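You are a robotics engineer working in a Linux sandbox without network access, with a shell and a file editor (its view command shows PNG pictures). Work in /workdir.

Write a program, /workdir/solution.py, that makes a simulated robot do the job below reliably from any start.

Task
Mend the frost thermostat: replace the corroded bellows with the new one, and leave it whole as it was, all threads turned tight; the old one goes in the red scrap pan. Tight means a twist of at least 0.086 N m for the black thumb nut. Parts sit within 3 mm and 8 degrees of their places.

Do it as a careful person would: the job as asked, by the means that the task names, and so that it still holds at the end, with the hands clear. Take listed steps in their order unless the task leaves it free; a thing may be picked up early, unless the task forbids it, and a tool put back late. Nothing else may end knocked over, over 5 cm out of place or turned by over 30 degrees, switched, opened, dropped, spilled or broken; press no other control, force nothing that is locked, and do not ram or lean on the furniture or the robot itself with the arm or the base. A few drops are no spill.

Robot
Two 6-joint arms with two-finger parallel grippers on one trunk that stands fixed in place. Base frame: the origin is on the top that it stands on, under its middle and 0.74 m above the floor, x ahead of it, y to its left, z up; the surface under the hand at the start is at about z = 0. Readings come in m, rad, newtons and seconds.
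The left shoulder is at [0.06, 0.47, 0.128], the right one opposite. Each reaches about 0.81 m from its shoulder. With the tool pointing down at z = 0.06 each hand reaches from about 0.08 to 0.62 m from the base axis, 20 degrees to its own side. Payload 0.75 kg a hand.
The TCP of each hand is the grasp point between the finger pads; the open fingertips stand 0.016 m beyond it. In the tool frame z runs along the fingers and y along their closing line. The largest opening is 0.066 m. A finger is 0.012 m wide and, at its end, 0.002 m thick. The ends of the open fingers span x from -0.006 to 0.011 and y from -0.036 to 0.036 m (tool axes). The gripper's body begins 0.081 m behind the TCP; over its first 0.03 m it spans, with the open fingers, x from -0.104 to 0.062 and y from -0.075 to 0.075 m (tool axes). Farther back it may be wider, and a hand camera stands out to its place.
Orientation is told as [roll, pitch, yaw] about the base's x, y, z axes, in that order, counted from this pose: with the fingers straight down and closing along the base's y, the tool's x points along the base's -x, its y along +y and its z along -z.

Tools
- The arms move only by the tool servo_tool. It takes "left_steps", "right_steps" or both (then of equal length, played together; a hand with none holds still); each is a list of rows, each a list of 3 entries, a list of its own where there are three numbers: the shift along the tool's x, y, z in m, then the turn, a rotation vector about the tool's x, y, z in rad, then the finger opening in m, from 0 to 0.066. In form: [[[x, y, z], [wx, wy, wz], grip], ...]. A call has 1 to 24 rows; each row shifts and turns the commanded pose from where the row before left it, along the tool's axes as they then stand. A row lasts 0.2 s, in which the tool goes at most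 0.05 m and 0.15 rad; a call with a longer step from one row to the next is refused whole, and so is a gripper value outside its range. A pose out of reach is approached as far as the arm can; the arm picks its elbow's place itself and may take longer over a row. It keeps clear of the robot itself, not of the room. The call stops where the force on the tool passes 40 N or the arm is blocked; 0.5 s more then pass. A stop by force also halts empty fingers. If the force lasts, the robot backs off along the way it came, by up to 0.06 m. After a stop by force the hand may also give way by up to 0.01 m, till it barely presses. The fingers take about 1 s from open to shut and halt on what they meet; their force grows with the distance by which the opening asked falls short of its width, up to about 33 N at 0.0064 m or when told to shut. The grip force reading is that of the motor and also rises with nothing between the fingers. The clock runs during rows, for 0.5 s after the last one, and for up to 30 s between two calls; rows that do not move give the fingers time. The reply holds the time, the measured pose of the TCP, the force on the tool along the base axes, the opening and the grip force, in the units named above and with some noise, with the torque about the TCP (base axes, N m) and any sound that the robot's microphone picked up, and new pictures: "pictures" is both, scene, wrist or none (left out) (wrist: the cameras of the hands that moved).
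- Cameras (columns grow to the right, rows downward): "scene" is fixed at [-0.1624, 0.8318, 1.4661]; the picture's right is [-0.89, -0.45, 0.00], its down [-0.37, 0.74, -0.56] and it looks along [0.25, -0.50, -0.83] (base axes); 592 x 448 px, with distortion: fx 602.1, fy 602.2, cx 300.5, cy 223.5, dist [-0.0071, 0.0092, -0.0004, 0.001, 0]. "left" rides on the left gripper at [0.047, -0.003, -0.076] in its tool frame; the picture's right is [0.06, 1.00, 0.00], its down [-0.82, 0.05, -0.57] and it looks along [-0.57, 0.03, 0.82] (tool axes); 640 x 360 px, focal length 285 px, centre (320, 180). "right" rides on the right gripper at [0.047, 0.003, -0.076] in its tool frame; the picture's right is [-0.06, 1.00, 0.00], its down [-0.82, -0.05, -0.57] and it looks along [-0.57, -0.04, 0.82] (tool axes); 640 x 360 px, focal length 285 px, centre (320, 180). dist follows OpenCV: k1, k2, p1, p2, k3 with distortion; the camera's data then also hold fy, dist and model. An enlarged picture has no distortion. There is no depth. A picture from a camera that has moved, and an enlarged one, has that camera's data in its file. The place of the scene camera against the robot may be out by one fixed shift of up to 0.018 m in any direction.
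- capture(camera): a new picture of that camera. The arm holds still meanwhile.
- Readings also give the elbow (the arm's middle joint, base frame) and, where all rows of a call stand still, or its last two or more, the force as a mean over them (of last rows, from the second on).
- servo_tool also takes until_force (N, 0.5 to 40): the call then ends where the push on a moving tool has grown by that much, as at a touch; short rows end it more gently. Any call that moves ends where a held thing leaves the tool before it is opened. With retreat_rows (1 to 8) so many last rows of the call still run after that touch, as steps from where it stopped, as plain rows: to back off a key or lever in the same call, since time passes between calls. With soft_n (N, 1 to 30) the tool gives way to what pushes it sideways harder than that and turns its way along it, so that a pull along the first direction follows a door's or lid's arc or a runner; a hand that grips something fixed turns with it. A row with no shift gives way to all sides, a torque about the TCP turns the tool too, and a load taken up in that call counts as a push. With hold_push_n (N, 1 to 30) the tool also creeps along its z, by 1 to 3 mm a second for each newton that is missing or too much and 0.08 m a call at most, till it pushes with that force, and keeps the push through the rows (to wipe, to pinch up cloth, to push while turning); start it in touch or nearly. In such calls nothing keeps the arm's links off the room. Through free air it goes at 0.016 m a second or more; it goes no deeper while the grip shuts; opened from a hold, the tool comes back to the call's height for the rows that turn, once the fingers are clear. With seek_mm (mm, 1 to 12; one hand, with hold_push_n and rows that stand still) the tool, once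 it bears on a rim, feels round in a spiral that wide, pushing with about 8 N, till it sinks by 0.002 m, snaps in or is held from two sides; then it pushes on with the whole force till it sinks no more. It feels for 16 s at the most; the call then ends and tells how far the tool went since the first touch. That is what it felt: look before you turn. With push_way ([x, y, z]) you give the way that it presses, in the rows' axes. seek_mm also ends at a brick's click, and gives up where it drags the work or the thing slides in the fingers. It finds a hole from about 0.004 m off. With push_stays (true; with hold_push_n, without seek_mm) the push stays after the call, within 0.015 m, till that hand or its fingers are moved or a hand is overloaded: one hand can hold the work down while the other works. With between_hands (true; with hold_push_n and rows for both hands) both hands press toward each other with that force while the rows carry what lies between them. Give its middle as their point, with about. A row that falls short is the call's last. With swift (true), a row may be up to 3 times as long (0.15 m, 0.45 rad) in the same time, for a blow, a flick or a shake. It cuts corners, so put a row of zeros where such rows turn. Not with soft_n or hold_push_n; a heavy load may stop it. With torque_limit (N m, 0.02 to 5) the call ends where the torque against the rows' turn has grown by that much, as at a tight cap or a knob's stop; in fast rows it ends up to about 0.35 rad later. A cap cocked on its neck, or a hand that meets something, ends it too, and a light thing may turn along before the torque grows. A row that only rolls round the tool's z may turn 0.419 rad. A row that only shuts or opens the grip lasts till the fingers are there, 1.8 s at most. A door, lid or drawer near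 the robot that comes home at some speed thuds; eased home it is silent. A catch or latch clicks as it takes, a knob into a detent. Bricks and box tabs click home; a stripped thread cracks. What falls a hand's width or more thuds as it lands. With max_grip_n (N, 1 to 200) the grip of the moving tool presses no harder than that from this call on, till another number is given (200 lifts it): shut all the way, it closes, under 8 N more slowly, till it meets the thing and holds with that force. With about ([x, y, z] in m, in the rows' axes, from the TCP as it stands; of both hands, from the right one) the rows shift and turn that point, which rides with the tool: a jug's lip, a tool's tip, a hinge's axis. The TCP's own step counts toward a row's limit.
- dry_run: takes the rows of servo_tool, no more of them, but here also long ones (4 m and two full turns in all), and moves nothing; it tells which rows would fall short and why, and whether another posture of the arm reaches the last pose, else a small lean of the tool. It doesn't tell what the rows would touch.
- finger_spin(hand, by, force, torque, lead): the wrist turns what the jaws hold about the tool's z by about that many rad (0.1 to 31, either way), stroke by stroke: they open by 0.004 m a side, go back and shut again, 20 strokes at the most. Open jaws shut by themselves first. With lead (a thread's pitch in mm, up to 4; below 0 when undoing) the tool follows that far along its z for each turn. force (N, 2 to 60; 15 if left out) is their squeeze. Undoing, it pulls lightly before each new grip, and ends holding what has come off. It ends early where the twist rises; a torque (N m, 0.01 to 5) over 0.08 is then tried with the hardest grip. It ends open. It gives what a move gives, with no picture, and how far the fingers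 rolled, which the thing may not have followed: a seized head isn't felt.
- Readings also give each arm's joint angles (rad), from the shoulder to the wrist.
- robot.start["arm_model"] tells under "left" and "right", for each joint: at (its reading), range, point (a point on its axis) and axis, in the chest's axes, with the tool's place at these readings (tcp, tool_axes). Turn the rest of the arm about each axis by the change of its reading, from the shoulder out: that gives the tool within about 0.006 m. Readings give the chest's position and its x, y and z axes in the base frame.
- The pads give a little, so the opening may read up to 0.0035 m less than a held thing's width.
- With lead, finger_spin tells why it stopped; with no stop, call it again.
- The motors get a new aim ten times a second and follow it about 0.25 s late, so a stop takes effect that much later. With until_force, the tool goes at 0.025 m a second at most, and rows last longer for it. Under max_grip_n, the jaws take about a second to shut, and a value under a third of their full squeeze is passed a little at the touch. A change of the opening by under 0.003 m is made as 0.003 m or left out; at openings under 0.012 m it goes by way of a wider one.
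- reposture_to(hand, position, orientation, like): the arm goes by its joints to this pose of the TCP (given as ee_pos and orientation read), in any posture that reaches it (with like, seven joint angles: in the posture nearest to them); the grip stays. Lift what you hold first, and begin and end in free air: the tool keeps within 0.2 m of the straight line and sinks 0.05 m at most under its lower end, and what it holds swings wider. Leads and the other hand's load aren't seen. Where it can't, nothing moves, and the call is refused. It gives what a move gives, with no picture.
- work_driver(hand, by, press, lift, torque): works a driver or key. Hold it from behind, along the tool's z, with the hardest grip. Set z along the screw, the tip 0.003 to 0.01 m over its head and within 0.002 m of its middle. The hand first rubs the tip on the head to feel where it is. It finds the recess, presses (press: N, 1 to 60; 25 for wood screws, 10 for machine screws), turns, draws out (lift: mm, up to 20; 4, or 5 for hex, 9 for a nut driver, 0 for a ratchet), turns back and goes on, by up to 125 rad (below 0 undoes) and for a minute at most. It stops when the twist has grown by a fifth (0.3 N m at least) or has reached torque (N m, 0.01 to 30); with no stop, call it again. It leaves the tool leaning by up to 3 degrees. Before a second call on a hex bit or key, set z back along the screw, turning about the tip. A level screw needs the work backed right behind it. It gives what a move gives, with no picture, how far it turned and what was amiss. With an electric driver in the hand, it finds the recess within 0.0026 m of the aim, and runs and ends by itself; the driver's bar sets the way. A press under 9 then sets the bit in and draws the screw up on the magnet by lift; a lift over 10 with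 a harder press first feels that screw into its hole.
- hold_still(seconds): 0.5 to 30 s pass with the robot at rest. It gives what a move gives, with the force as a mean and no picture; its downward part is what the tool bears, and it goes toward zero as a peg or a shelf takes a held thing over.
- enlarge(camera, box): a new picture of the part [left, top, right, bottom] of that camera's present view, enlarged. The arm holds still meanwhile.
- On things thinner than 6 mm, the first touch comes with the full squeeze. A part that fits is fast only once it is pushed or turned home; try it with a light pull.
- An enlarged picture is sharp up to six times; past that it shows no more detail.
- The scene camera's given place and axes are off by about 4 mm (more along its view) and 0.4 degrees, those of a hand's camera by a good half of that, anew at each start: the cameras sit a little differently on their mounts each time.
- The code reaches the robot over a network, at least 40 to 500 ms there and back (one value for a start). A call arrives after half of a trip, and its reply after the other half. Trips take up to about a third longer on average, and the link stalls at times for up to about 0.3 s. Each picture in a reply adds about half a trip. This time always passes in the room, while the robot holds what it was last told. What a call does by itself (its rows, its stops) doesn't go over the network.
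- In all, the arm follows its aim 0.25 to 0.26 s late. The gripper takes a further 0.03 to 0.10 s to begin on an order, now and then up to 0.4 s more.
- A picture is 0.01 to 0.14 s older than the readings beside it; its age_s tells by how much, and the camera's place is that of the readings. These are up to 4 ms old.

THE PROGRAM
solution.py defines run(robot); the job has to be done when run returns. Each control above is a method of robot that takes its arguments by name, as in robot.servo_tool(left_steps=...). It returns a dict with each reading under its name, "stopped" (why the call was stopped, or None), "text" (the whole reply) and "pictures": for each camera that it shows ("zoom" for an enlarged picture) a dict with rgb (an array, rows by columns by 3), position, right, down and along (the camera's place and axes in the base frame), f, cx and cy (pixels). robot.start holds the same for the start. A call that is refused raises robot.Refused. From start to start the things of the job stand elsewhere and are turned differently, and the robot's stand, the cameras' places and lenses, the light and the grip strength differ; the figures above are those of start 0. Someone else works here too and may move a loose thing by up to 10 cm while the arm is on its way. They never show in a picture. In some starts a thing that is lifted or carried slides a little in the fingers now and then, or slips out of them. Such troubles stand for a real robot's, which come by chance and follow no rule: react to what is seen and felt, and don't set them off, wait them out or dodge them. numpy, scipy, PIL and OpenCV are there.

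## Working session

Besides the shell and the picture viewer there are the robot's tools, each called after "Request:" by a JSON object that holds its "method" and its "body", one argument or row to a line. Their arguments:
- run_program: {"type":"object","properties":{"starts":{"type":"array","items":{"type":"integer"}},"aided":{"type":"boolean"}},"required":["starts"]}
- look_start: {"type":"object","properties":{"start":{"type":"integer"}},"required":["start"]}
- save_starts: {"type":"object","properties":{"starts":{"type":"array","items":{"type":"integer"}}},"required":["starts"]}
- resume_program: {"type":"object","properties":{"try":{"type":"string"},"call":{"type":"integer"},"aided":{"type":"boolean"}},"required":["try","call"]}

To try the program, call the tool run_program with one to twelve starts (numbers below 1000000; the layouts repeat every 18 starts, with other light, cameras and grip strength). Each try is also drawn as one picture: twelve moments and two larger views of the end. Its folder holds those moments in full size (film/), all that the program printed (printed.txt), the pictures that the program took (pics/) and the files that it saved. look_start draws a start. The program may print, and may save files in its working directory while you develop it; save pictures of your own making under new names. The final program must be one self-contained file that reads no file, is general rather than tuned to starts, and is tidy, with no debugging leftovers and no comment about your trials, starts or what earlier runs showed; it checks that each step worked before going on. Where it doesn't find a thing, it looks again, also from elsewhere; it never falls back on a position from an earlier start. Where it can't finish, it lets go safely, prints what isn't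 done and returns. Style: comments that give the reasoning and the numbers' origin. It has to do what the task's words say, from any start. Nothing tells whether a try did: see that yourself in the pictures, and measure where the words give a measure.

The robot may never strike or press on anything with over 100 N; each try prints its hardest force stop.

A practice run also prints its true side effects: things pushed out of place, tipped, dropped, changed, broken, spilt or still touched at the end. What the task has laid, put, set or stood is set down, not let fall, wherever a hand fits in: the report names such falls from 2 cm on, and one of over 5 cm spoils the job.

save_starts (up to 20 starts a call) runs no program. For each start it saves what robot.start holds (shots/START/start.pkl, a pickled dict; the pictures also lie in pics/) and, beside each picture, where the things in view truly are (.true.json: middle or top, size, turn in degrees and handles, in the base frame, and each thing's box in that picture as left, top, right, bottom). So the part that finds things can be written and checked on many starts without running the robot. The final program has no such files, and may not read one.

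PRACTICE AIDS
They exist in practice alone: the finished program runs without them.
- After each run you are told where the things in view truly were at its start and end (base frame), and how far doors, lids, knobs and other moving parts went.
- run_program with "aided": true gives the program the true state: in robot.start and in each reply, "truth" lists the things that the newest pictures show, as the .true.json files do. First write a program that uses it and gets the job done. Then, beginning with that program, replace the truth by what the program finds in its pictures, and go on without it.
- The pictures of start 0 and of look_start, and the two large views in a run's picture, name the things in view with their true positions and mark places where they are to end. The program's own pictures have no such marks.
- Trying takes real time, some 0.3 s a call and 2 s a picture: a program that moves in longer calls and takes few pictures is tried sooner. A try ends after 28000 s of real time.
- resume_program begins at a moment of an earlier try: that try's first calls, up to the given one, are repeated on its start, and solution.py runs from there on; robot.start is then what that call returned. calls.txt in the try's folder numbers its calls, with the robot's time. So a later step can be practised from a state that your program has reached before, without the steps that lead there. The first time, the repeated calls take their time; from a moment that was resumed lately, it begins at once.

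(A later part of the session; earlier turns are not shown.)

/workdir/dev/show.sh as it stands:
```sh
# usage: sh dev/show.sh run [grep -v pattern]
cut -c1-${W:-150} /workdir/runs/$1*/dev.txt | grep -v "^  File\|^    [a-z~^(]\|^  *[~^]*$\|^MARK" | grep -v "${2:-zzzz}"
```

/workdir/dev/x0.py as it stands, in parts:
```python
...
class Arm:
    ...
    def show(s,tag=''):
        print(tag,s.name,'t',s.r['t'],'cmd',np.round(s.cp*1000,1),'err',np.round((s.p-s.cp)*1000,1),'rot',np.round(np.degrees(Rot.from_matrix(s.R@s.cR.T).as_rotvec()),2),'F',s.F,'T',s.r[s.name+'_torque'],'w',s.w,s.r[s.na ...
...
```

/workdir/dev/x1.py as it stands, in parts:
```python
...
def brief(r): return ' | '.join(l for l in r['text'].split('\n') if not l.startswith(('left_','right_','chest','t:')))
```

```bash
cd /workdir; cp -r src dev/src_054; cat > dev/brief.sh <<'E'
# usage: sh dev/brief.sh run [more grep -v]
W=${W:-150} sh /workdir/dev/show.sh $1 "^  p[0-9]*.* 0\.[789][0-9] \|^  p[0-9]*.* 1\.00 \|hover\|come_down\|shut\|stroke [1-5]\|dial\|lower\|^$\|${2:-zzzz}"
E
W=200 sh dev/brief.sh 054_start101 | head -70
```

```text
STEP 0 find the things real 0
STEP 1 see them from close by real 25
STEP 2 take off the knob real 84
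   [41] servo_tool None | heard: pop
   pull 6 -0.2,1.7,-7.6 3.6,-5.0,17.4 2.3 0.03 0.06
   DROP knob at 361.1,-149.2,90.5 on plate 37.2,79.2,90.5
   [46] servo_tool None | heard: thud
   truth [('plate', [302, -75, 25], -116.0, 0), ('bellows', [255, 163, 15], -92.0, 0), ('bridge', [298, -83, 51], -116.0, 0), ('cover', [302, -75, 34], -116.0, 0), ('knob', [402, -100, 10], -65.0, 0)]
   TROUBLE something has slipped from the right hand
STEP 3 take off the cover real 255
   pull 6 -3.7,7.0,1.5 3.3,4.7,15.7 -0.00 0.06 0.00
   pull 10 -2.6,6.4,0.1 0.8,3.1,10.4 0.01 0.06 0.00
   pull 14 -4.7,6.2,0.1 -0.5,2.1,10.4 0.03 0.06 0.00
   pull 18 -3.7,6.4,0.6 -0.3,2.3,12.1 0.02 0.06 0.00
   pull 22 -2.2,5.0,0.4 0.4,1.3,13.7 -0.07 0.06 0.00
   pull 26 -3.1,2.2,1.5 0.7,2.5,12.1 -0.07 0.06 0.00
   pull 30 -2.0,2.7,0.5 0.3,1.9,13.8 -0.07 0.06 0.00
   [90] servo_tool stopped in row 17 (left hand): the force on the tool passed its limit at 40 N (the readings are from after the stop); the commanded pose is now the measured one | stops so far: 1, t
   TROUBLE the cover does not come off
   pull 6 -1.5,0.7,2.4 1.7,1.9,11.4 -0.02 0.06 0.00
   pull 10 -0.6,1.6,3.1 0.3,1.8,11.3 -0.02 0.06 0.00
   pull 14 -0.5,1.2,2.8 0.9,2.5,11.8 -0.02 0.06 0.00
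   pull 18 -0.5,1.3,4.0 0.9,1.9,11.4 -0.02 0.06 0.00
   pull 22 -0.4,-0.1,3.2 0.6,2.6,12.1 -0.03 0.06 0.00
   pull 26 -1.2,0.8,3.0 1.5,1.7,11.3 -0.03 0.06 0.00
   pull 30 0.1,1.0,3.2 0.5,2.5,12.2 -0.01 0.06 0.00
   [129] servo_tool stopped in row 20 (left hand): the force on the tool passed its limit at 43 N (the readings are from after the stop); the commanded pose is now the measured one | stops so far: 2, 
   TROUBLE the cover does not come off
   pull 6 -1.7,1.1,-0.5 -1.2,1.7,8.3 -0.07 0.06 0.00
   pull 10 -1.2,1.8,0.5 0.8,3.5,8.6 -0.05 0.06 0.00
   pull 14 -1.0,1.9,0.4 -0.2,2.7,8.9 -0.06 0.06 0.00
   pull 18 -1.0,0.9,0.5 0.1,3.0,8.2 -0.05 0.06 0.00
   pull 22 -0.50,0.90,-0.70 0.6,1.6,9.5 -0.05 0.06 0.00
   pull 26 -0.90,-0.60,0.00 0.2,3.2,8.7 -0.05 0.06 0.00
   pull 30 -1.4,-0.1,0.4 -0.4,2.3,8.7 -0.05 0.06 0.00
   [184] servo_tool stopped in row 20 (left hand): the force on the tool passed its limit at 40 N (the readings are from after the stop); the commanded pose is now the measured one | stops so far: 3, 
   TROUBLE the cover does not come off
   [203] reposture_to None | stops so far: 3, the hardest at 43 N
   pull 6 -1.0,2.0,2.1 0.5,1.2,10.2 -0.11 0.06 0.00
   pull 10 -1.1,1.7,3.4 0.6,0.6,9.5 -0.10 0.06 0.00
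   pull 14 -1.0,1.5,2.4 0.2,0.7,9.8 -0.10 0.06 0.00
   pull 18 -1.2,1.3,3.4 1.0,0.7,9.5 -0.09 0.06 0.00
   pull 22 -1.8,1.9,2.7 -0.2,0.2,10.0 0.00 0.06 0.00
   pull 26 0.5,1.4,2.8 0.6,0.1,9.6 0.00 0.06 0.00
   pull 30 -0.6,1.2,3.6 0.8,-0.6,9.9 0.03 0.06 0.00
   [241] servo_tool stopped in row 19 (left hand): the force on the tool passed its limit at 40 N (the readings are from after the stop); the commanded pose is now the measured one | stops so far: 4, 
   TROUBLE the cover does not come off
   pull 6 -1.6,2.4,0.7 -0.4,-1.2,6.9 0.18 0.06 0.00
   pull 10 -1.7,2.0,-0.9 -0.5,0.3,7.9 0.18 0.06 0.00
   pull 14 -1.9,2.0,-0.5 -0.4,-1.1,7.8 0.18 0.06 0.00
   pull 18 -0.8,2.4,-0.2 -0.5,-0.5,9.0 0.20 0.06 0.00
   pull 22 -1.7,1.2,0.1 0.9,0.8,8.8 0.20 0.06 0.00
   pull 26 -0.9,1.4,-0.1 -0.3,-0.1,9.0 0.30 0.06 0.00
   pull 30 -1.2,0.3,0.3 0.7,0.3,8.6 0.31 0.06 0.00
   [292] servo_tool stopped in row 18 (left hand): the force on the tool passed its limit at 40 N (the readings are from after the stop); the commanded pose is now the measured one | stops so far: 5, 
   TROUBLE the cover does not come off
   TROUBLE the thermostat is not where it was
   [335] reposture_to None | stops so far: 5, the hardest at 43 N
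   pull 6 -0.8,1.4,-0.8 0.0,0.5,9.3 -0.01 0.06 0.00
   pull 10 -0.5,1.2,-0.3 -0.3,1.0,8.8 0.01 0.06 0.00
   pull 14 -1.4,1.7,-0.2 0.3,0.9,7.4 0.20 0.06 0.00
   pull 18 -0.9,1.6,-1.2 -0.2,0.0,7.3 0.30 0.06 0.00
   pull 22 -1.0,1.4,0.0 0.1,0.1,8.0 0.28 0.06 0.00
   pull 26 0.0,1.2,-0.2 -0.2,0.0,6.9 0.29 0.06 0.00
   pull 30 -0.5,0.8,1.2 0.0,-0.1,6.9 0.19 0.06 0.00
   [377] servo_tool stopped in row 18 (left hand): the force on the tool passed its limit at 40 N (the readings are from after the stop); the commanded pose is now the measured one | stops so far: 6, 
   TROUBLE the cover does not come off
   [396] reposture_to None | stops so far: 6, the hardest at 43 N
   pull 6 -4.0,5.9,3.1 -1.3,-2.8,7.7 0.11 0.06 0.00
   pull 10 -2.9,4.1,1.8 -1.0,-2.9,8.5 0.02 0.06 0.00
```

```bash
cd /workdir; W=330 sh dev/brief.sh 054_start104 "stroke\|pull" | sed -n '8,80p'; echo ======; W=130 sh dev/brief.sh 054_start13 "stroke"
```

```text
STEP 3 take off the cover real 282
   [82] servo_tool None | heard: pop
STEP 4 undo one nut real 451
   lift 0.48 0.86 10.2
STEP 5 undo the other nut real 898
   lift 0.53 0.86 12.5
   DROP thumb nut at 269.7,33.3,68.7 on plate 45.6,-0.6,68.6
   truth [('plate', [286, 76, 25], -112.0, 0), ('bellows', [76, 241, 15], -69.0, 0), ('bridge', [283, 70, 51], -112.0, 0), ('nut', [269, 34, 51], 73.0, 0), ('cover', [196, 88, 24], -112.0, 0), ('knob', [359, 24, 10], -111.0, 0), ('bellows', [283, 69, 22], -112.0, 0)]
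   TROUBLE something has slipped from the left hand
  p70 c328 l thermo FAIL 0.57 n=237 d=-0.0,-0.0,-0.0 0.0 e 3,0,-0 -0
   lift 0.51 0.89 11.5
STEP 6 take off the bridge real 1478
   [353] servo_tool stopped in row 10 (left hand): the held thing left the tool; the commanded pose is now the measured one | stopped in row 10 (left hand): the held thing left the tool; the commanded pose is now the measured one
   TROUBLE something has slipped from the left hand
STEP 7 put the old bellows in the pan real 1529
  p80 c371 r bellow 0.66 n=80 d=-0.7,-0.4,-0.5 0.3 e -2,-1,0 -0
STEP 8 seat the new bellows real 1592
   DROP new bellows at 118.8,195.6,75.2 on plate -42.1,-202.3,75.0
   truth [('bellows', [108, 217, 15], -71.0, 0), ('bridge', [272, 226, 18], -160.0, 0), ('nut', [342, 162, 5], -145.0, 0), ('cover', [196, 88, 24], -112.0, 0), ('knob', [359, 24, 10], -111.0, 0), ('bellows', [150, -169, 15], -29.0, 0)]
   TROUBLE something has slipped from the left hand
   insert 3.4,-1.0,6.5 0.06,-0.53,-0.08 F 1.1,-2.8,14.0
   insert -0.3,0.9,1.2 0.52,-0.09,-0.10 F 1.4,-1.2,6.7
   seated 1.1 3.6,-3.9,14.1
   placed 0.98 -0.3,0.4,1.6 0.5,0.5,60.5
STEP 9 put the bridge back real 1725
   DROP bridge at 284.4,65.1,54.2 on plate 7.8,0.8,54.0
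   truth [('plate', [285, 73, 25], -113.0, 0), ('bellows', [282, 65, 22], -124.0, 0), ('bridge', [282, 66, 51], 67.0, 0), ('nut', [237, -13, 5], 29.0, 0), ('cover', [196, 88, 24], -112.0, 0), ('knob', [359, 24, 10], -111.0, 0), ('bellows', [150, -169, 15], -29.0, 0)]
   TROUBLE something has slipped from the left hand
STEP 10 screw on one nut real 1779
   DROP thumb nut at 345.5,161.1,67.8 on plate -104.7,18.0,68.1
   truth [('plate', [285, 73, 25], -113.0, 0), ('bellows', [282, 65, 22], -124.0, 0), ('bridge', [282, 66, 51], 67.0, 0), ('nut', [332, 163, 7], -103.0, 90), ('nut', [237, -13, 5], 29.0, 0), ('cover', [196, 88, 24], -112.0, 0), ('knob', [359, 24, 10], -111.0, 0), ('bellows', [150, -169, 15], -29.0, 0)]
   TROUBLE something has slipped from the left hand
  p105 c468 l nut 0.63 n=17 d=0.2,1.5,-1.3 0.3 e 8,-3,11 95
   TROUBLE there is no room to put down the thumb nut
   TROUBLE there is no room to put down the thumb nut
   TROUBLE there is no room to put down the thumb nut
   TROUBLE there is no room to put down the thumb nut
   TROUBLE there is no room to put down the thumb nut
   TROUBLE there is no room to put down the thumb nut
   TROUBLE there is no room to put down the thumb nut
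Traceback (most recent call last):
<run_path>.Trouble: there is no room to put down the thumb nut
END calls 569 pictures 149 real 2526
======
STEP 0 find the things real 0
STEP 1 see them from close by real 24
STEP 2 take off the knob real 96
   [50] servo_tool None | heard: pop
   pull 6 3.9,-11.0,-2.9 2.3,0.8,17.0 3.7 0.03 0.06
STEP 3 take off the cover real 297
   [78] servo_tool None | heard: pop
   pull 6 -4.6,-2.5,-12.9 2.0,-7.5,16.6 1.9 0.06 0.00
STEP 4 undo one nut real 492
   lift 0.62 0.87 11.6
STEP 5 undo the other nut real 966
   lift 0.31 0.89 11.5
STEP 6 take off the bridge real 1401
STEP 7 put the old bellows in the pan real 1449
  p72 c325 r pan FAIL 0.27 n=187 d=0.0,-0.0,-0.0 0.0 e 0,2,-0 81
  p72 c325 r pan FAIL 0.41 n=168 d=0.0,-0.0,-0.0 0.0 e 0,2,-0 81
   TROUBLE the scrap pan is not where it was
  p73 c327 r pan 0.59 n=199 d=0.1,2.9,1.1 3.0 e -1,2,8 2
STEP 8 seat the new bellows real 1538
   insert 0.2,0.3,4.1 0.14,0.01,-0.24 F 2.7,-7.0,4.0
   seated -0.02 6.3,-18.3,11.7
   placed 0.98 -0.85,0.06,0.86 -0.09,0.12,-0.30
STEP 9 put the bridge back real 1624
   insert 0.0,-0.3,9.1 0.09,0.10,0.15 F 0.8,2.3,4.9
   seated -0.66 1.0,-0.7,14.3
   placed 0.90 -0.07,0.08,-0.55 -0.64,0.15,0.20
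STEP 10 screw on one nut real 1694
   insert 0.6,0.6,6.4 0.17,-0.13,-0.13 F 2.3,5.0,14.6
   insert -0.5,0.0,4.2 0.18,-0.40,-0.04 F 1.5,2.8,4.3
   [490] servo_tool stopped in row 19 (right hand): the torque grew by the amount asked; the commanded pose is now the measured on
   [493] servo_tool stopped in row 5 (right hand): the torque grew by the amount asked; the commanded pose is now the measured one
  p116 c497 r thermo FAIL 0.21 n=311 d=0.0,0.0,-0.0 0.0 e 6,0,-0 -1
STEP 11 screw on the other nut real 2211
   insert 0.7,0.5,3.3 -0.10,-0.38,-0.39 F 2.1,1.9,8.5
   [594] servo_tool stopped in row 4 (right hand): the torque grew by the amount asked; the commanded pose is now the measured one
   [597] servo_tool stopped in row 4 (right hand): the torque grew by the amount asked; the commanded pose is now the measured one
STEP 12 put the cover back real 2745
   insert -0.1,-0.1,6.1 -0.02,0.02,-0.03 F 1.9,1.7,6.1
   [619] servo_tool None | heard: snap
STEP 13 put the knob back real 2831
  p150 c632 r knob 0.64 n=149 d=-0.0,0.1,-0.3 0.1 e 2,2,0 0
  p151 c637 r knob 0.66 n=151 d=-0.0,0.1,-0.1 0.1 e 3,2,1 -0
  p152 c643 r knob 0.62 n=151 d=0.0,0.1,-0.1 0.1 e 3,1,1 0
   insert -0.9,0.2,2.7 0.23,0.04,0.16 F 1.5,1.6,5.1
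   press 6 0.70 1.5,2.8,16.2 
   press 11 0.72 -0.7,-0.4,15.6 
   [647] servo_tool None | heard: snap
   press 16 -0.27 2.6,3.2,19.6 heard: snap
STEP 14 leave the thermostat where it stood real 2950
   truth [('plate', [247, -108, 25], -80.0, 0), ('bellows', [248, -116, 22], -159.0, 0), ('bridge', [248, -115, 50], -81.0, 0), ('
cpu 43.4
END calls 652 pictures 153 real 2955
```

```bash
cd /workdir && wc -l src/*.py && ls runs | tail -8 && cat dev/mk.sh dev/brief.sh dev/show.sh
```

```text
    88 src/00_geometry.py
   256 src/10_arm.py
   325 src/20_vision.py
    37 src/25_parts.py
   229 src/30_world.py
   184 src/40_plan.py
    42 src/45_dial.py
   284 src/50_skills.py
   495 src/60_job.py
  1940 total
052_start1
052_start3
053_start10
053_start13
053_start3
054_start101
054_start104
054_start13
# usage: sh dev/mk.sh [extra file]   (dev build with hooks)
cd /workdir; cat src/*.py dev/hook.py $1 > solution.py; python3 -m py_compile solution.py
# usage: sh dev/brief.sh run [more grep -v]
W=${W:-150} sh /workdir/dev/show.sh $1 "^  p[0-9]*.* 0\.[789][0-9] \|^  p[0-9]*.* 1\.00 \|hover\|come_down\|shut\|stroke [1-5]\|dial\|lower\|^$\|${2:-zzzz}"
# usage: sh dev/show.sh run [grep -v pattern]
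cut -c1-${W:-150} /workdir/runs/$1*/dev.txt | grep -v "^  File\|^    [a-z~^(]\|^  *[~^]*$\|^MARK" | grep -v "${2:-zzzz}"
```

```bash
cd /workdir && cat src/60_job.py
```

```text
# ---------------------------------------------------------------- the job

TURN = 2 * np.pi
FLAT = TURN / 8          # the nut grips like an octagon, whose corners lie along the plate when it is tight
SPINDLE_GRIP = Grip(4.6, 28.3, 25, 200, tilts=(0, 15, 30, 45, -15, -30))


class Job(Worker):
    def __init__(self, robot):
        on_its_side = [(0, 90, 0)]
        bellows = dict(grip=Grip(36.8, 7, 45, 15, middle=13), clear=42, is_round=True, home=shift(AXIS, 0, 11), topples=on_its_side)
        self.plate = Thing("thermostat", PLATE, look_alike=180)
        self.old, self.new = Thing("corroded bellows", OLD_BELLOWS, **bellows), Thing("new bellows", NEW_BELLOWS, **bellows)
        self.bridge = Thing("bridge", BRIDGE, Grip(23.2, 8.5, 35, 200, (90, 270), (0, 12, 24, -12), middle=11.5), clear=24,
                            home=shift(AXIS, 0, 33), topples=[(90, 0, 0), (-90, 0, 0), (109, 0, 0), (-109, 0, 0)])
        self.nuts = [Thing("thumb nut", NUT, Grip(14.2, 3, 30, 200, range(0, 360, 45), (0,), pad=0, middle=4.8), clear=16, is_round=True,
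                           home=shift(x, 0, 41) @ flat(0, 0, FLAT / 2), topples=on_its_side) for x in STUDS]
        self.cover = Thing("cover", COVER, Grip(55.3, 25, 62, 200, (0, 180), (0, 15, 30, 45, -15, -30), (6, -6, 18, -18, 30, 42)), clear=66,
                           home=shift(0, 0, 10))
        self.knob = Thing("knob", KNOB, Grip(31, 5, 30, 200, tilts=(0, 12, 24, 36, 46, -12, -24), middle=11), clear=20, is_round=True,
                          home=shift(AXIS, 0, 58), topples=[(0, 111, 0), (0, 180, 0)])
        self.tray, self.pan = Thing("spares tray", SPARES_TRAY, margin=4, look_alike=90), Thing("scrap pan", SCRAP_PAN, margin=4, look_alike=90)
        self.leaflet, card = Thing("leaflet", PROP, margin=15), Thing("card", CARD, margin=15)
        foot, post = Thing("post's foot", POST_FOOT, margin=10), Thing("post", POST, margin=10)
        parts = [self.old, self.bridge, self.cover, self.knob, *self.nuts]
        super().__init__(robot, [self.plate, *parts, self.new, self.tray, self.pan, self.leaflet, card, foot, post])
        for part in parts:
            self.put(part, self.plate, part.home, FITTED)
        self.put(card, self.leaflet, CARD_PLACE, RIGID)
        self.put(foot, None, np.eye(4), RIGID)
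        self.put(post, foot, POST_PLACE, RIGID)
        foot.loose = False
        self.turns_up = {nut: 0.0 for nut in self.nuts}      # from tight
        self.snapped = []                                    # the push fits that have been pressed home again
        self.origin = self.bench = None                      # where the thermostat belongs, and where it is worked on
        self.dial = Dial()

    # ---- finding the things

    def survey(self):
        for arm in self.arms:
            # Back along its own length the arm meets nothing, wherever the things stand.
            arm.stride(np.r_[arm.q[0], arm.rest[1:5], arm.q[5]], arm.rest, speed=0.15)
        wanted, scene, evidence = (self.plate, self.tray, self.pan), self.picture(self.scene), 0
        for station in range(len(self.arms[0].lookouts)):
            for arm in self.arms if station else ():
                arm.stride(arm.lookouts[station])
            pictures = [scene] + [self.picture(arm.camera) for arm in self.arms]
            for thing in wanted:
                if thing.local is not None or self.locate(thing, pictures[station > 0:], np.array([0.15, 0]), 0.55):
                    for picture in pictures[station > 0:]:
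                        self.observe(picture, self.family(thing), 0.72)
            evidence = self.find_leaflet(pictures, evidence)
            if all(thing.local is not None for thing in wanted):
                break
        for thing in wanted:
            if thing.local is None and not self.search(thing, np.array([0.2, 0]), (0.35,)):
                raise Trouble("the %s is not to be found" % thing.name)

    def find_leaflet(self, pictures, evidence):
        def faces_robot(places):
            return np.cos(np.arctan2(places[:, 1], places[:, 0] - 0.1) - places[:, 2] - np.pi / 2) > 0.6

        fit, T = self.candidates(self.leaflet, pictures, np.array([0.15, 0]), 0.7, allowed=faces_robot)[0]
        if fit > max(evidence, 0.4):
            self.put(self.leaflet, None, T, STANDING + spread(15, 0, 0, 3))
            for picture in pictures:
                self.observe(picture, self.family(self.leaflet))
        return max(fit, evidence)

    def inspect(self):
        """See the things from close by. Views from unlike sides show how each camera and each joint is off."""
        for arm in self.arms:
            self.retire(arm.other)
            seen = []

            def novelty(T):
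                return min((norm(gap(S, T)[3:]) + 3 * norm((S - T)[:3, 2]) for S in seen), default=0)

            for _ in range(3):
                views = self.viewpoints(arm, apply(self.plate.T, [0, 0, 0.05]), 0.19)
                if views:
                    seen.append(min(views, key=lambda view: view[0] - novelty(view[1]))[1])
                    self.travel(arm, arm.reach(seen[-1]), OPEN)
                    self.look(arm, self.plate)
        self.origin = self.bench = self.plate.T
        arm = self.bring_camera(self.tray.T[:3, 3], 0.24)
        if arm:
            self.look(arm, self.tray)
        if not self.search(self.new, self.tray.T[:2, 3], (0.08, 0.2)):
            raise Trouble("the %s is not to be found" % self.new.name)

    def look(self, arm, thing):
        """Any look that has the knob in it also serves to learn its setting, or later to read it."""
        picture, knob = super().look(arm, thing), self.knob
        if knob.parent is thing.root is self.plate and not self.snapped:
            self.dial.learn(picture, knob, self.things)
        elif knob.parent is arm or knob.parent is None and thing is knob:
            knob.local = knob.local @ flat(0, 0, self.dial.read(picture, knob, self.things))
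        return picture

    def is_home(self, part):
        """A nut cannot lie that near its stud without being on it, if only on the tip."""
        off = inv(self.plate.T @ part.home) @ part.T
        aside, up, tilt = (6, 11, 20) if part in self.nuts else (2.5, 3.5, 5)
        return (norm(off[:2, 3]) < aside * MM and -3 * MM < off[2, 3] < up * MM and tilt_of(off) < tilt * DEG
                and (part.is_round or abs(yaw_of(off)) < 5 * DEG))

    def fit_on(self, part):
        """From now on the part rides with the plate, turned as it is."""
        turn = yaw_of(inv(self.plate.T @ part.home) @ part.T) * part.is_round
        height = np.clip(self.turns_up.get(part, 0), 0, THREAD) * PITCH
        self.put(part, self.plate, part.home @ flat(0, 0, turn, height), FITTED)

    def find_again(self, thing):
        before, was_on = thing.T, thing.parent is self.plate
        found = super().find_again(thing)
        self.dial.reach = 180 if thing is self.knob else self.dial.reach
        if found and thing is self.plate and self.origin is not None:
            # The hands can only have swung it about a stud. If neither has stayed, someone has given it a new place.
            if min(norm(((thing.T - before) @ nut.home)[:2, 3]) for nut in self.nuts) > 25 * MM:
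                self.origin, self.bench = (thing.T @ inv(before) @ T for T in (self.origin, self.bench))
        elif found and thing.home is not None and self.is_home(thing):
            if thing in self.nuts and not was_on:
                self.turns_up[thing] = THREAD
            self.fit_on(thing)
        return found

    # ---- moving the whole thermostat

    def supposing(self, T, cost):
        """What cost() would be with the thermostat standing at T."""
        before, self.plate.local = self.plate.local, T
        try:
            return cost() if self.room_at(self.plate, T) > 5 * MM else np.inf
        finally:
            self.plate.local = before

    def slide(self, goal):
        """Slide the thermostat to a goal by its cover. Tells if a hand could do that."""
        grip = self.cover.grip
        ways = [(cost + self.supposing(goal, lambda: self.strain(arm, self.cover.T @ G, grip.opening, grip.rise)), arm, G)
                for cost, arm, G in self.holds(self.cover, grip)]
        cost, arm, G = min(ways, key=lambda way: way[0], default=(np.inf, None, None))
        if cost == np.inf:
            return False
        self.reach_round(arm, self.cover, G, grip)
        self.shut_on(arm, self.cover, grip)
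        start, step = arm.T, gap(arm.T, goal @ inv(self.plate.T) @ arm.T)
        held = inv(start) @ self.plate.T
        arm.stride(*[arm.angles_for(raised(moved(start, part * step), mm)) for part, mm in ((0.3, 1), (0.7, 1), (1, -1))], speed=0.03, free=False)
        self.plate.local = arm.T @ held
        self.stand(self.plate, spread(3, 0, 0, 2))
        self.leave(arm)
        self.look(arm, self.plate)
        return True

    def put_back(self):
        """Turning the nuts drags the thermostat along a little; more than a little is undone."""
        for _ in range(3):
            off = inv(self.origin) @ self.plate.T
            if norm(off[:2, 3]) < 20 * MM and abs(yaw_of(off)) < 12 * DEG:
                return
            step = gap(self.plate.T, self.origin)
            if not any(self.slide(moved(self.plate.T, part * step)) for part in (1, 0.6, 0.3)):
                raise Trouble("the %s cannot be moved back" % self.plate.name)

    # ---- pulling off the push fits

    def hold_cover_and(self, thing, grip):
        """One hand on the cover and the other on a part above it. Returns the arms in that order."""
        def plan():
            return self.two_holds(self.cover, thing, grip)

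        cost, first, H, G = plan()
        if cost > 12:
            # It stands too cramped for two hands. Close by there may be more room.
            places = [flat(*(self.origin[:2, 3] + rot([0, 0, turn * FLAT])[:2, 0] * 35 * MM), yaw_of(self.origin)) for turn in range(8)]
            better, place = min(((self.supposing(T, lambda: plan()[0]), T) for T in places), key=lambda way: way[0])
            if better < cost - 3 and self.slide(place):
                self.bench = place
                cost, first, H, G = plan()
        if cost == np.inf:
            raise Trouble("two hands cannot get at the %s" % self.plate.name)
        for arm, part, hold, its_grip in ((first, self.cover, H, self.cover.grip), (first.other, thing, G, grip)):
            self.reach_round(arm, part, hold, its_grip)
            self.shut_on(arm, part, its_grip)
        return first, first.other

    def pull_off(self, arm, thing):
        """The thermostat stands loose, so the other hand presses down a little harder than this one pulls."""
        holder = arm.other
        self.take(arm, thing)
        angles, holder_angles, start, arm.heard, holder.heard = arm.q, holder.q, (arm.T - holder.T)[2, 3], "", ""
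        for force in range(6, 31, 4):        # friction adds some 7 N to the reading, and at 40 N the robot stops
            stopped = holder.push([0, 0, -min(force + 4, 25)], holder_angles) or arm.push([0, 0, force], angles)
            print("   pull", force, arm.force, holder.force, ((arm.T - holder.T)[2, 3] - start) / MM, arm.width, holder.width)  # DEV
            free = "pop" in arm.heard + holder.heard or (arm.T - holder.T)[2, 3] - start > 2.5 * MM
            if free or stopped:
                break
        arm.push([0, 0, 0])
        holder.push([0, 0, 0])
        if not free:
            self.fit_on(thing)
            raise Trouble("the %s does not come off" % thing.name)

    def take_off_knob(self):
        if self.knob.parent is self.plate:
            holder, arm = self.hold_cover_and(self.knob, self.knob.grip)
            self.pull_off(arm, self.knob)
            self.rise(arm, self.knob.clear)
            self.lay_aside(self.knob)
            self.retire(arm)
            self.leave(holder)
        self.lay_aside(self.knob)

    def take_off_cover(self):
        if self.cover.parent is self.plate:
            arm, holder = self.hold_cover_and(self.bridge, SPINDLE_GRIP)
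            self.pull_off(arm, self.cover)
            self.leave(holder)
            self.retire(holder)
            self.rise(arm, self.cover.clear - self.above(self.cover))
        self.lay_aside(self.cover)

    def lay_aside(self, thing):
        """Bring a part to the bare table, from its place or from wherever it has fallen."""
        if thing.parent not in self.arms and self.room_at(thing, flat(*thing.T[:2, 3], yaw_of(thing.T))) < 3 * MM:
            self.pick(thing)
        if thing.parent in self.arms:
            self.park(thing.parent, thing.T[:2, 3])

    # ---- threads

    def strokes(self, nut):
        """The arm that can best turn a nut, and between which angles of its last joint."""
        ways = []
        for arm in self.arms:
            cost, G = min(((self.strain(arm, nut.T @ G, nut.grip.opening, nut.grip.rise), G) for _, G in nut.grip.poses), key=lambda way: way[0])
            low, high = self.roll_range(arm, nut.T @ G, nut.grip.opening)
            ways.append((cost + 6 / max(high - low - FLAT / 2, 1e-9), arm, low, high))
        cost, arm, low, high = min(ways, key=lambda way: way[0])
        if cost > 20:
            raise Trouble("there is no room to turn the %s" % nut.name)
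        return arm, low, high

    def grip_nut(self, arm, nut, start, end):
        """Shut the fingers on two flats of a nut, for a stroke of the last joint from about start towards end."""
        holds = [(arm.kin.roll_sign * q[5], G) for _, G in nut.grip.poses for q in [arm.reach(nut.T @ G)] if q is not None]
        holds = sorted((hold for hold in holds if -0.02 < (hold[0] - start) / (end - start) < 1), key=lambda hold: abs(hold[0] - start))
        if not holds:
            raise Trouble("no hand can get at the %s" % nut.name)
        roll, G = holds[0]
        if arm.opening > 0:
            self.hover(arm, nut, holds[:5][-1][1], nut.grip)     # a look from the other side shows where the hand's own axis is
            self.reach_round(arm, nut, G, nut.grip)
        else:
            # The press has slid the fingertips down to the bridge. They must not sink beside it when they open.
            arm.push([0, 0, 2])
            arm.opening = 25 * MM
            arm.nudge(nut.T @ flat(0, 0, yaw_of(inv(nut.T) @ arm.T) + np.pi) @ nut.grip.poses[0][1])
            arm.roll(roll - arm.roll_angle, 0.4)
            self.look(arm, nut)
            arm.settle(nut.T @ G, 0.5, 4)
        self.shut_on(arm, nut, nut.grip)

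    def twist(self, arm, nut, angle, press, **options):
        """One stroke, clockwise if positive. Tells if it was stopped by the torque.

        The press keeps the thermostat from turning along. Under it the hand strays, so it aims back to where the work began.
        """
        before, strayed = (arm.roll_angle, yaw_of(self.plate.T)), ((self.plate.T - self.bench) @ nut.home)[:3, 3] * [1, 1, 0]
        back = -strayed * min(0.6, 2.5 * MM / (norm(strayed) + 1e-9)) * (0.3 < self.turns_up[nut] < THREAD - 1)
        arm.push([0, 0, -press], arm.angles_for(pose(None, back) @ arm.T))
        stopped = arm.roll(angle, **options)
        self.turns_up[nut] -= (arm.roll_angle - before[0]) / TURN
        self.fit_on(nut)
        self.loosen(self.plate, spread(1.5, 0, 0, 6 if stopped else 2))
        self.look(arm, nut)
        self.turns_up[nut] -= wrap(yaw_of(self.plate.T) - before[1]) / TURN
        nut.local = nut.local @ flat(0, 0, yaw_of(inv(nut.T) @ arm.T) + np.pi)
        print("   stroke %.2f" % self.turns_up[nut], arm.force, arm.torque, (inv(nut.T) @ arm.T)[:3, 3] / MM, "%.4f" % arm.width, "strayed", strayed[:2] / MM, wrap(yaw_of(self.plate.T) - before[1]) / DEG)  # DEV
        return bool(stopped)

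    def comes_away(self, arm, part):
        """Lift a part a little and see whether the thermostat stays behind. If not, lower it again."""
        arm.push([0, 0, 0])
        start, place, standing = arm.T, part.local, self.plate.T
        self.take(arm, part)
        for height in (12, 26):
            arm.settle(raised(start, height), 1.5, 3, free=False)
            self.check_hold(arm)
            # The picture is fitted from both guesses: that the thermostat hangs from the hand, and that it stands.
            picture, fits = self.picture(arm.camera), []
            for T, doubt in ((arm.T @ inv(start) @ standing, spread(2, 1, 2, 2)), (standing, STANDING + spread(1.5, 0, 0, 1.5))):
                self.put(self.plate, None, T, doubt)
                fits.append(self.observe(picture, self.family(self.plate), need=2)[-1])
            print("   lift %.2f %.2f" % tuple(fits), (arm.T - start)[2, 3] / MM)  # DEV
            if abs(fits[1] - fits[0]) > 0.2 and max(fits) > 0.7:
                break
        if fits[1] > max(fits[0] - 0.1, 0.55):
            return True
        self.put(part, self.plate, place, FITTED)
        self.loosen(self.plate, spread(2, 0, 0, 3))
        arm.settle(start, 1, 3, free=False)
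        return False

    def unscrew(self, nut):
        if nut.parent is self.plate:
            self.turn_off(nut, *self.strokes(nut))
        self.lay_aside(nut)

    def turn_off(self, nut, arm, low, high):
        stuck = int(not 0.1 < self.turns_up[nut] < THREAD - 0.3)
        for _ in range(40):
            if stuck and self.turns_up[nut] > THREAD - 0.3:
                # A nut that has been let go on the stud's tip catches again, and has to be turned on before it turns off.
                self.grip_nut(arm, nut, low, high)
                self.turns_up[nut], stuck = THREAD, 0
                self.twist(arm, nut, min(high - arm.roll_angle, np.pi), 6, torque_limit=0.12)
            self.grip_nut(arm, nut, high, low)
            before, stroke = self.turns_up[nut], arm.roll_angle - low
            to_go = (THREAD - before) * TURN
            if stuck:
                stroke = min(stroke, FLAT)
                stopped = self.twist(arm, nut, -stroke, min(10 + 5 * stuck, 25))
            else:
                # So the thread is made to end in the middle of a stroke.
                stroke = to_go - stroke / 2 if 0.7 * stroke < to_go < 1.3 * stroke else min(stroke, max(to_go, 0) + np.pi)
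                stopped = self.twist(arm, nut, -stroke, 6, torque_limit=0.15)
            stuck = stuck + 1 if stopped or (self.turns_up[nut] - before) * TURN < 0.5 * stroke - 5 * DEG else 0
            if self.turns_up[nut] > THREAD - 0.3 * bool(stuck) and self.comes_away(arm, nut):
                return
            if stuck > 4:
                break
        raise Trouble("the %s does not come off" % nut.name)

    def screw_on(self, nut):
        if nut.parent is not self.plate:
            self.insert(nut, 8)
            self.turns_up[nut] = THREAD
            self.fit_on(nut)
        arm, low, high = self.strokes(nut)
        sticks = stops = 0
        for _ in range(50):
            if arm.opening > 0 or arm.roll_angle > high - (FLAT if stops == 0 else FLAT / 3):
                self.grip_nut(arm, nut, low, high)
            if self.turns_up[nut] > 0.45:
                sticks += self.twist(arm, nut, min(high - arm.roll_angle, (self.turns_up[nut] - 0.35) * TURN), 6, torque_limit=0.12)
            else:
                # A stop comes a quarter second late, hence the slow rows. Two stops running at well over 0.086 N m: it is tight.
                stopped = self.twist(arm, nut, min(high - arm.roll_angle, 39 * DEG), 12, step=1.8 * DEG, torque_limit=0.14)
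                stops = stops + 1 if stopped else 0
            if stops == 2:
                self.leave(arm)
                self.look(arm, nut)
                return
            if sticks == 3:                      # it is cocked on the thread: off with it, and anew
                self.turn_off(nut, arm, low, high)
                break
            if self.turns_up[nut] < -0.6:        # it should be down by now, if it has taken the thread at all
                if self.comes_away(arm, nut):
                    break
                self.turns_up[nut] = 0.45
        raise Trouble("the %s does not get tight" % nut.name)

    # ---- the bellows

    def scrap_old(self):
        while not (self.old.parent is None and (np.abs(inv(self.pan.T) @ self.old.T)[:3, 3] < [0.05, 0.05, 0.024]).all()):
            arm, goal = self.fetch(self.old, self.turns(self.old, self.pan.T @ shift(z=TRAY_FLOOR)))
            in_pan = inv(self.pan.T) @ goal
            self.travel(arm, arm.reach(raised(goal @ inv(self.old.local), 45)))
            self.look(arm, self.pan)
            self.set_down(arm, flat(*(self.pan.T @ in_pan)[:2, 3], yaw_of(goal), TRAY_FLOOR * MM))

    # ---- putting it together

    def align(self, arm, thing, home):
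        """Bring a part over its place on the plate, going by pictures that show both."""
        def target():
            return raised(self.plate.T @ home @ inv(thing.local), thing.clear)

        def edges_in_view(T):
            shapes = [(part.solids, inv(T @ arm.camera.local) @ part.T) for part in self.family(self.plate)]
            return sum(len(picture.edges(shapes + [(thing.solids, inv(arm.camera.local) @ thing.local)], i)[0]) for i in range(len(shapes)))

        # The part hides much of the plate, so look first from the side that shows most for the least way.
        self.retire(arm.other)
        picture, frame, views = self.look(arm, thing), flat(0, 0, yaw_of(target())), []
        for aside in [(0, 0), (-15, 0), (-30, 0), (40, 0), (0, 35), (0, -35), (0, 65), (0, -65)]:
            T = pose(None, (frame @ shift(*aside))[:3, 3]) @ target()
            if arm.reach(T) is not None and self.gaps(arm, [arm.reach(T)], arm.width, True).min() > 0:
                views.append((edges_in_view(T) / (1 + norm(aside) / 60), T))
        self.travel(arm, arm.reach(max(views, key=lambda view: view[0], default=(0, target()))[1]))
        self.look(arm, self.plate)
        if norm(gap(arm.T, target())[:2]) > 8 * MM:
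            self.travel(arm, arm.reach(target()))
        arm.settle(target(), 1.0, 3)
        self.look(arm, self.plate)

    def above(self, thing):
        """How many mm a part is above its place."""
        return (inv(self.plate.T) @ thing.T - thing.home)[2, 3] / MM

    def insert(self, thing, entry):
        """Start a part on its studs, seat or spindle, which it meets `entry` mm above its place. Returns the arm."""
        goal = self.plate.T @ thing.home
        arm, goal = self.fetch(thing, [goal] if thing is self.knob else self.turns(thing, goal))     # the knob keeps its setting
        home = inv(self.plate.T) @ goal
        self.align(arm, thing, home)
        for miss in range(9):
            # The holes leave about 1.3 mm of play. After a miss, try a little further out each time, all round.
            aside = flat(0, 0, 2.4 * miss) @ shift(0.2 * miss) @ flat(0, 0, -2.4 * miss)
            arm.come_down(raised(self.plate.T @ home @ aside @ inv(thing.local), entry + 3), 0.6)
            arm.go_on(self.above(thing) - entry + 6)
            self.check_hold(arm)
            self.look(arm, self.plate)
            print("   insert", (inv(self.plate.T @ home) @ thing.T)[:3, 3] / MM, rotvec((inv(self.plate.T @ home) @ thing.T)[:3, :3]) / DEG, "F", arm.force)  # DEV
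            if self.above(thing) < entry - 2:
                return arm
            self.rise(arm, 5)
        self.rise(arm, thing.clear - self.above(thing))
        self.park(arm, self.plate.T[:2, 3])
        raise Trouble("the %s does not go on" % thing.name)

    def seat(self, part, entry):
        """Set a part in its place, let go, and see that it has stayed there."""
        if part.parent is self.plate:
            return
        arm = self.insert(part, entry)
        arm.go_on(self.above(part) + 4)
        print("   seated", self.above(part), arm.force)  # DEV
        self.fit_on(part)
        self.leave(arm)
        self.loosen(part, spread(2, 2, 2, 2))
        share = self.observe(self.look(arm, part), [part], need=2, unseen=0.8)[0]
        print("   placed %.2f" % share, (inv(part.home) @ part.local)[:3, 3] / MM, rotvec((inv(part.home) @ part.local)[:3, :3]) / DEG)  # DEV
        if share < 0.45 or not self.is_home(part):
            self.put(part, None, part.T, STANDING)
            raise self.miss(part)
        self.fit_on(part)

    def press_on(self, thing, entry):
        if thing.parent is self.plate and thing in self.snapped:
            return
        for arm in self.arms:
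            arm.heard = ""
        if thing.parent is self.plate:
            arm = self.grasp(thing)
        else:
            arm = self.insert(thing, entry)
            arm.go_on(self.above(thing) + 2)
        angles = arm.q
        # The robot stops at a reading of 40 N, which friction lets it reach at about 32. More takes a brief, brisk push.
        for force in (6, 11, 16, 21, 26, 31, 45):
            if "snap" in arm.heard:
                break
            arm.push([0, 0, -force], angles, 0.02 if force < 40 else 0.1)
            print("   press", force, self.above(thing), arm.force, arm.heard)  # DEV
        self.fit_on(thing)
        # With no snap heard it is taken and pressed once more, and then tried with a light pull.
        if "snap" not in arm.heard and (self.tries == 0 or self.comes_away(arm, thing)):
            raise Trouble("the %s does not snap home" % thing.name)
        self.snapped.append(thing)
        self.leave(arm)
        self.look(arm, thing)

    def steps(self):
        return [("find the things", self.survey), ("see them from close by", self.inspect),
                ("take off the knob", self.take_off_knob), ("take off the cover", self.take_off_cover),
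                ("undo one nut", lambda: self.unscrew(self.nuts[0])), ("undo the other nut", lambda: self.unscrew(self.nuts[1])),
                ("take off the bridge", lambda: self.lay_aside(self.bridge)), ("put the old bellows in the pan", self.scrap_old),
                ("seat the new bellows", lambda: self.seat(self.new, 7)), ("put the bridge back", lambda: self.seat(self.bridge, 15)),
                ("screw on one nut", lambda: self.screw_on(self.nuts[0])), ("screw on the other nut", lambda: self.screw_on(self.nuts[1])),
                ("put the cover back", lambda: self.press_on(self.cover, 11)), ("put the knob back", lambda: self.press_on(self.knob, 8.7)),
                ("leave the thermostat where it stood", self.put_back)]


def run(robot):
    job = Job(robot)
    steps = job.steps()
    try:
        while steps:
            job.attempt(steps[0][1])
            steps.pop(0)
        print("The thermostat is mended.")
    except Trouble as trouble:
        print("Stopped because %s. Not done: %s." % (trouble, "; ".join(what for what, _ in steps)))
    try:
        job.attempt(job.stand_down)
    except Trouble as trouble:
        print("The hands are not clear, because %s." % trouble)
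```

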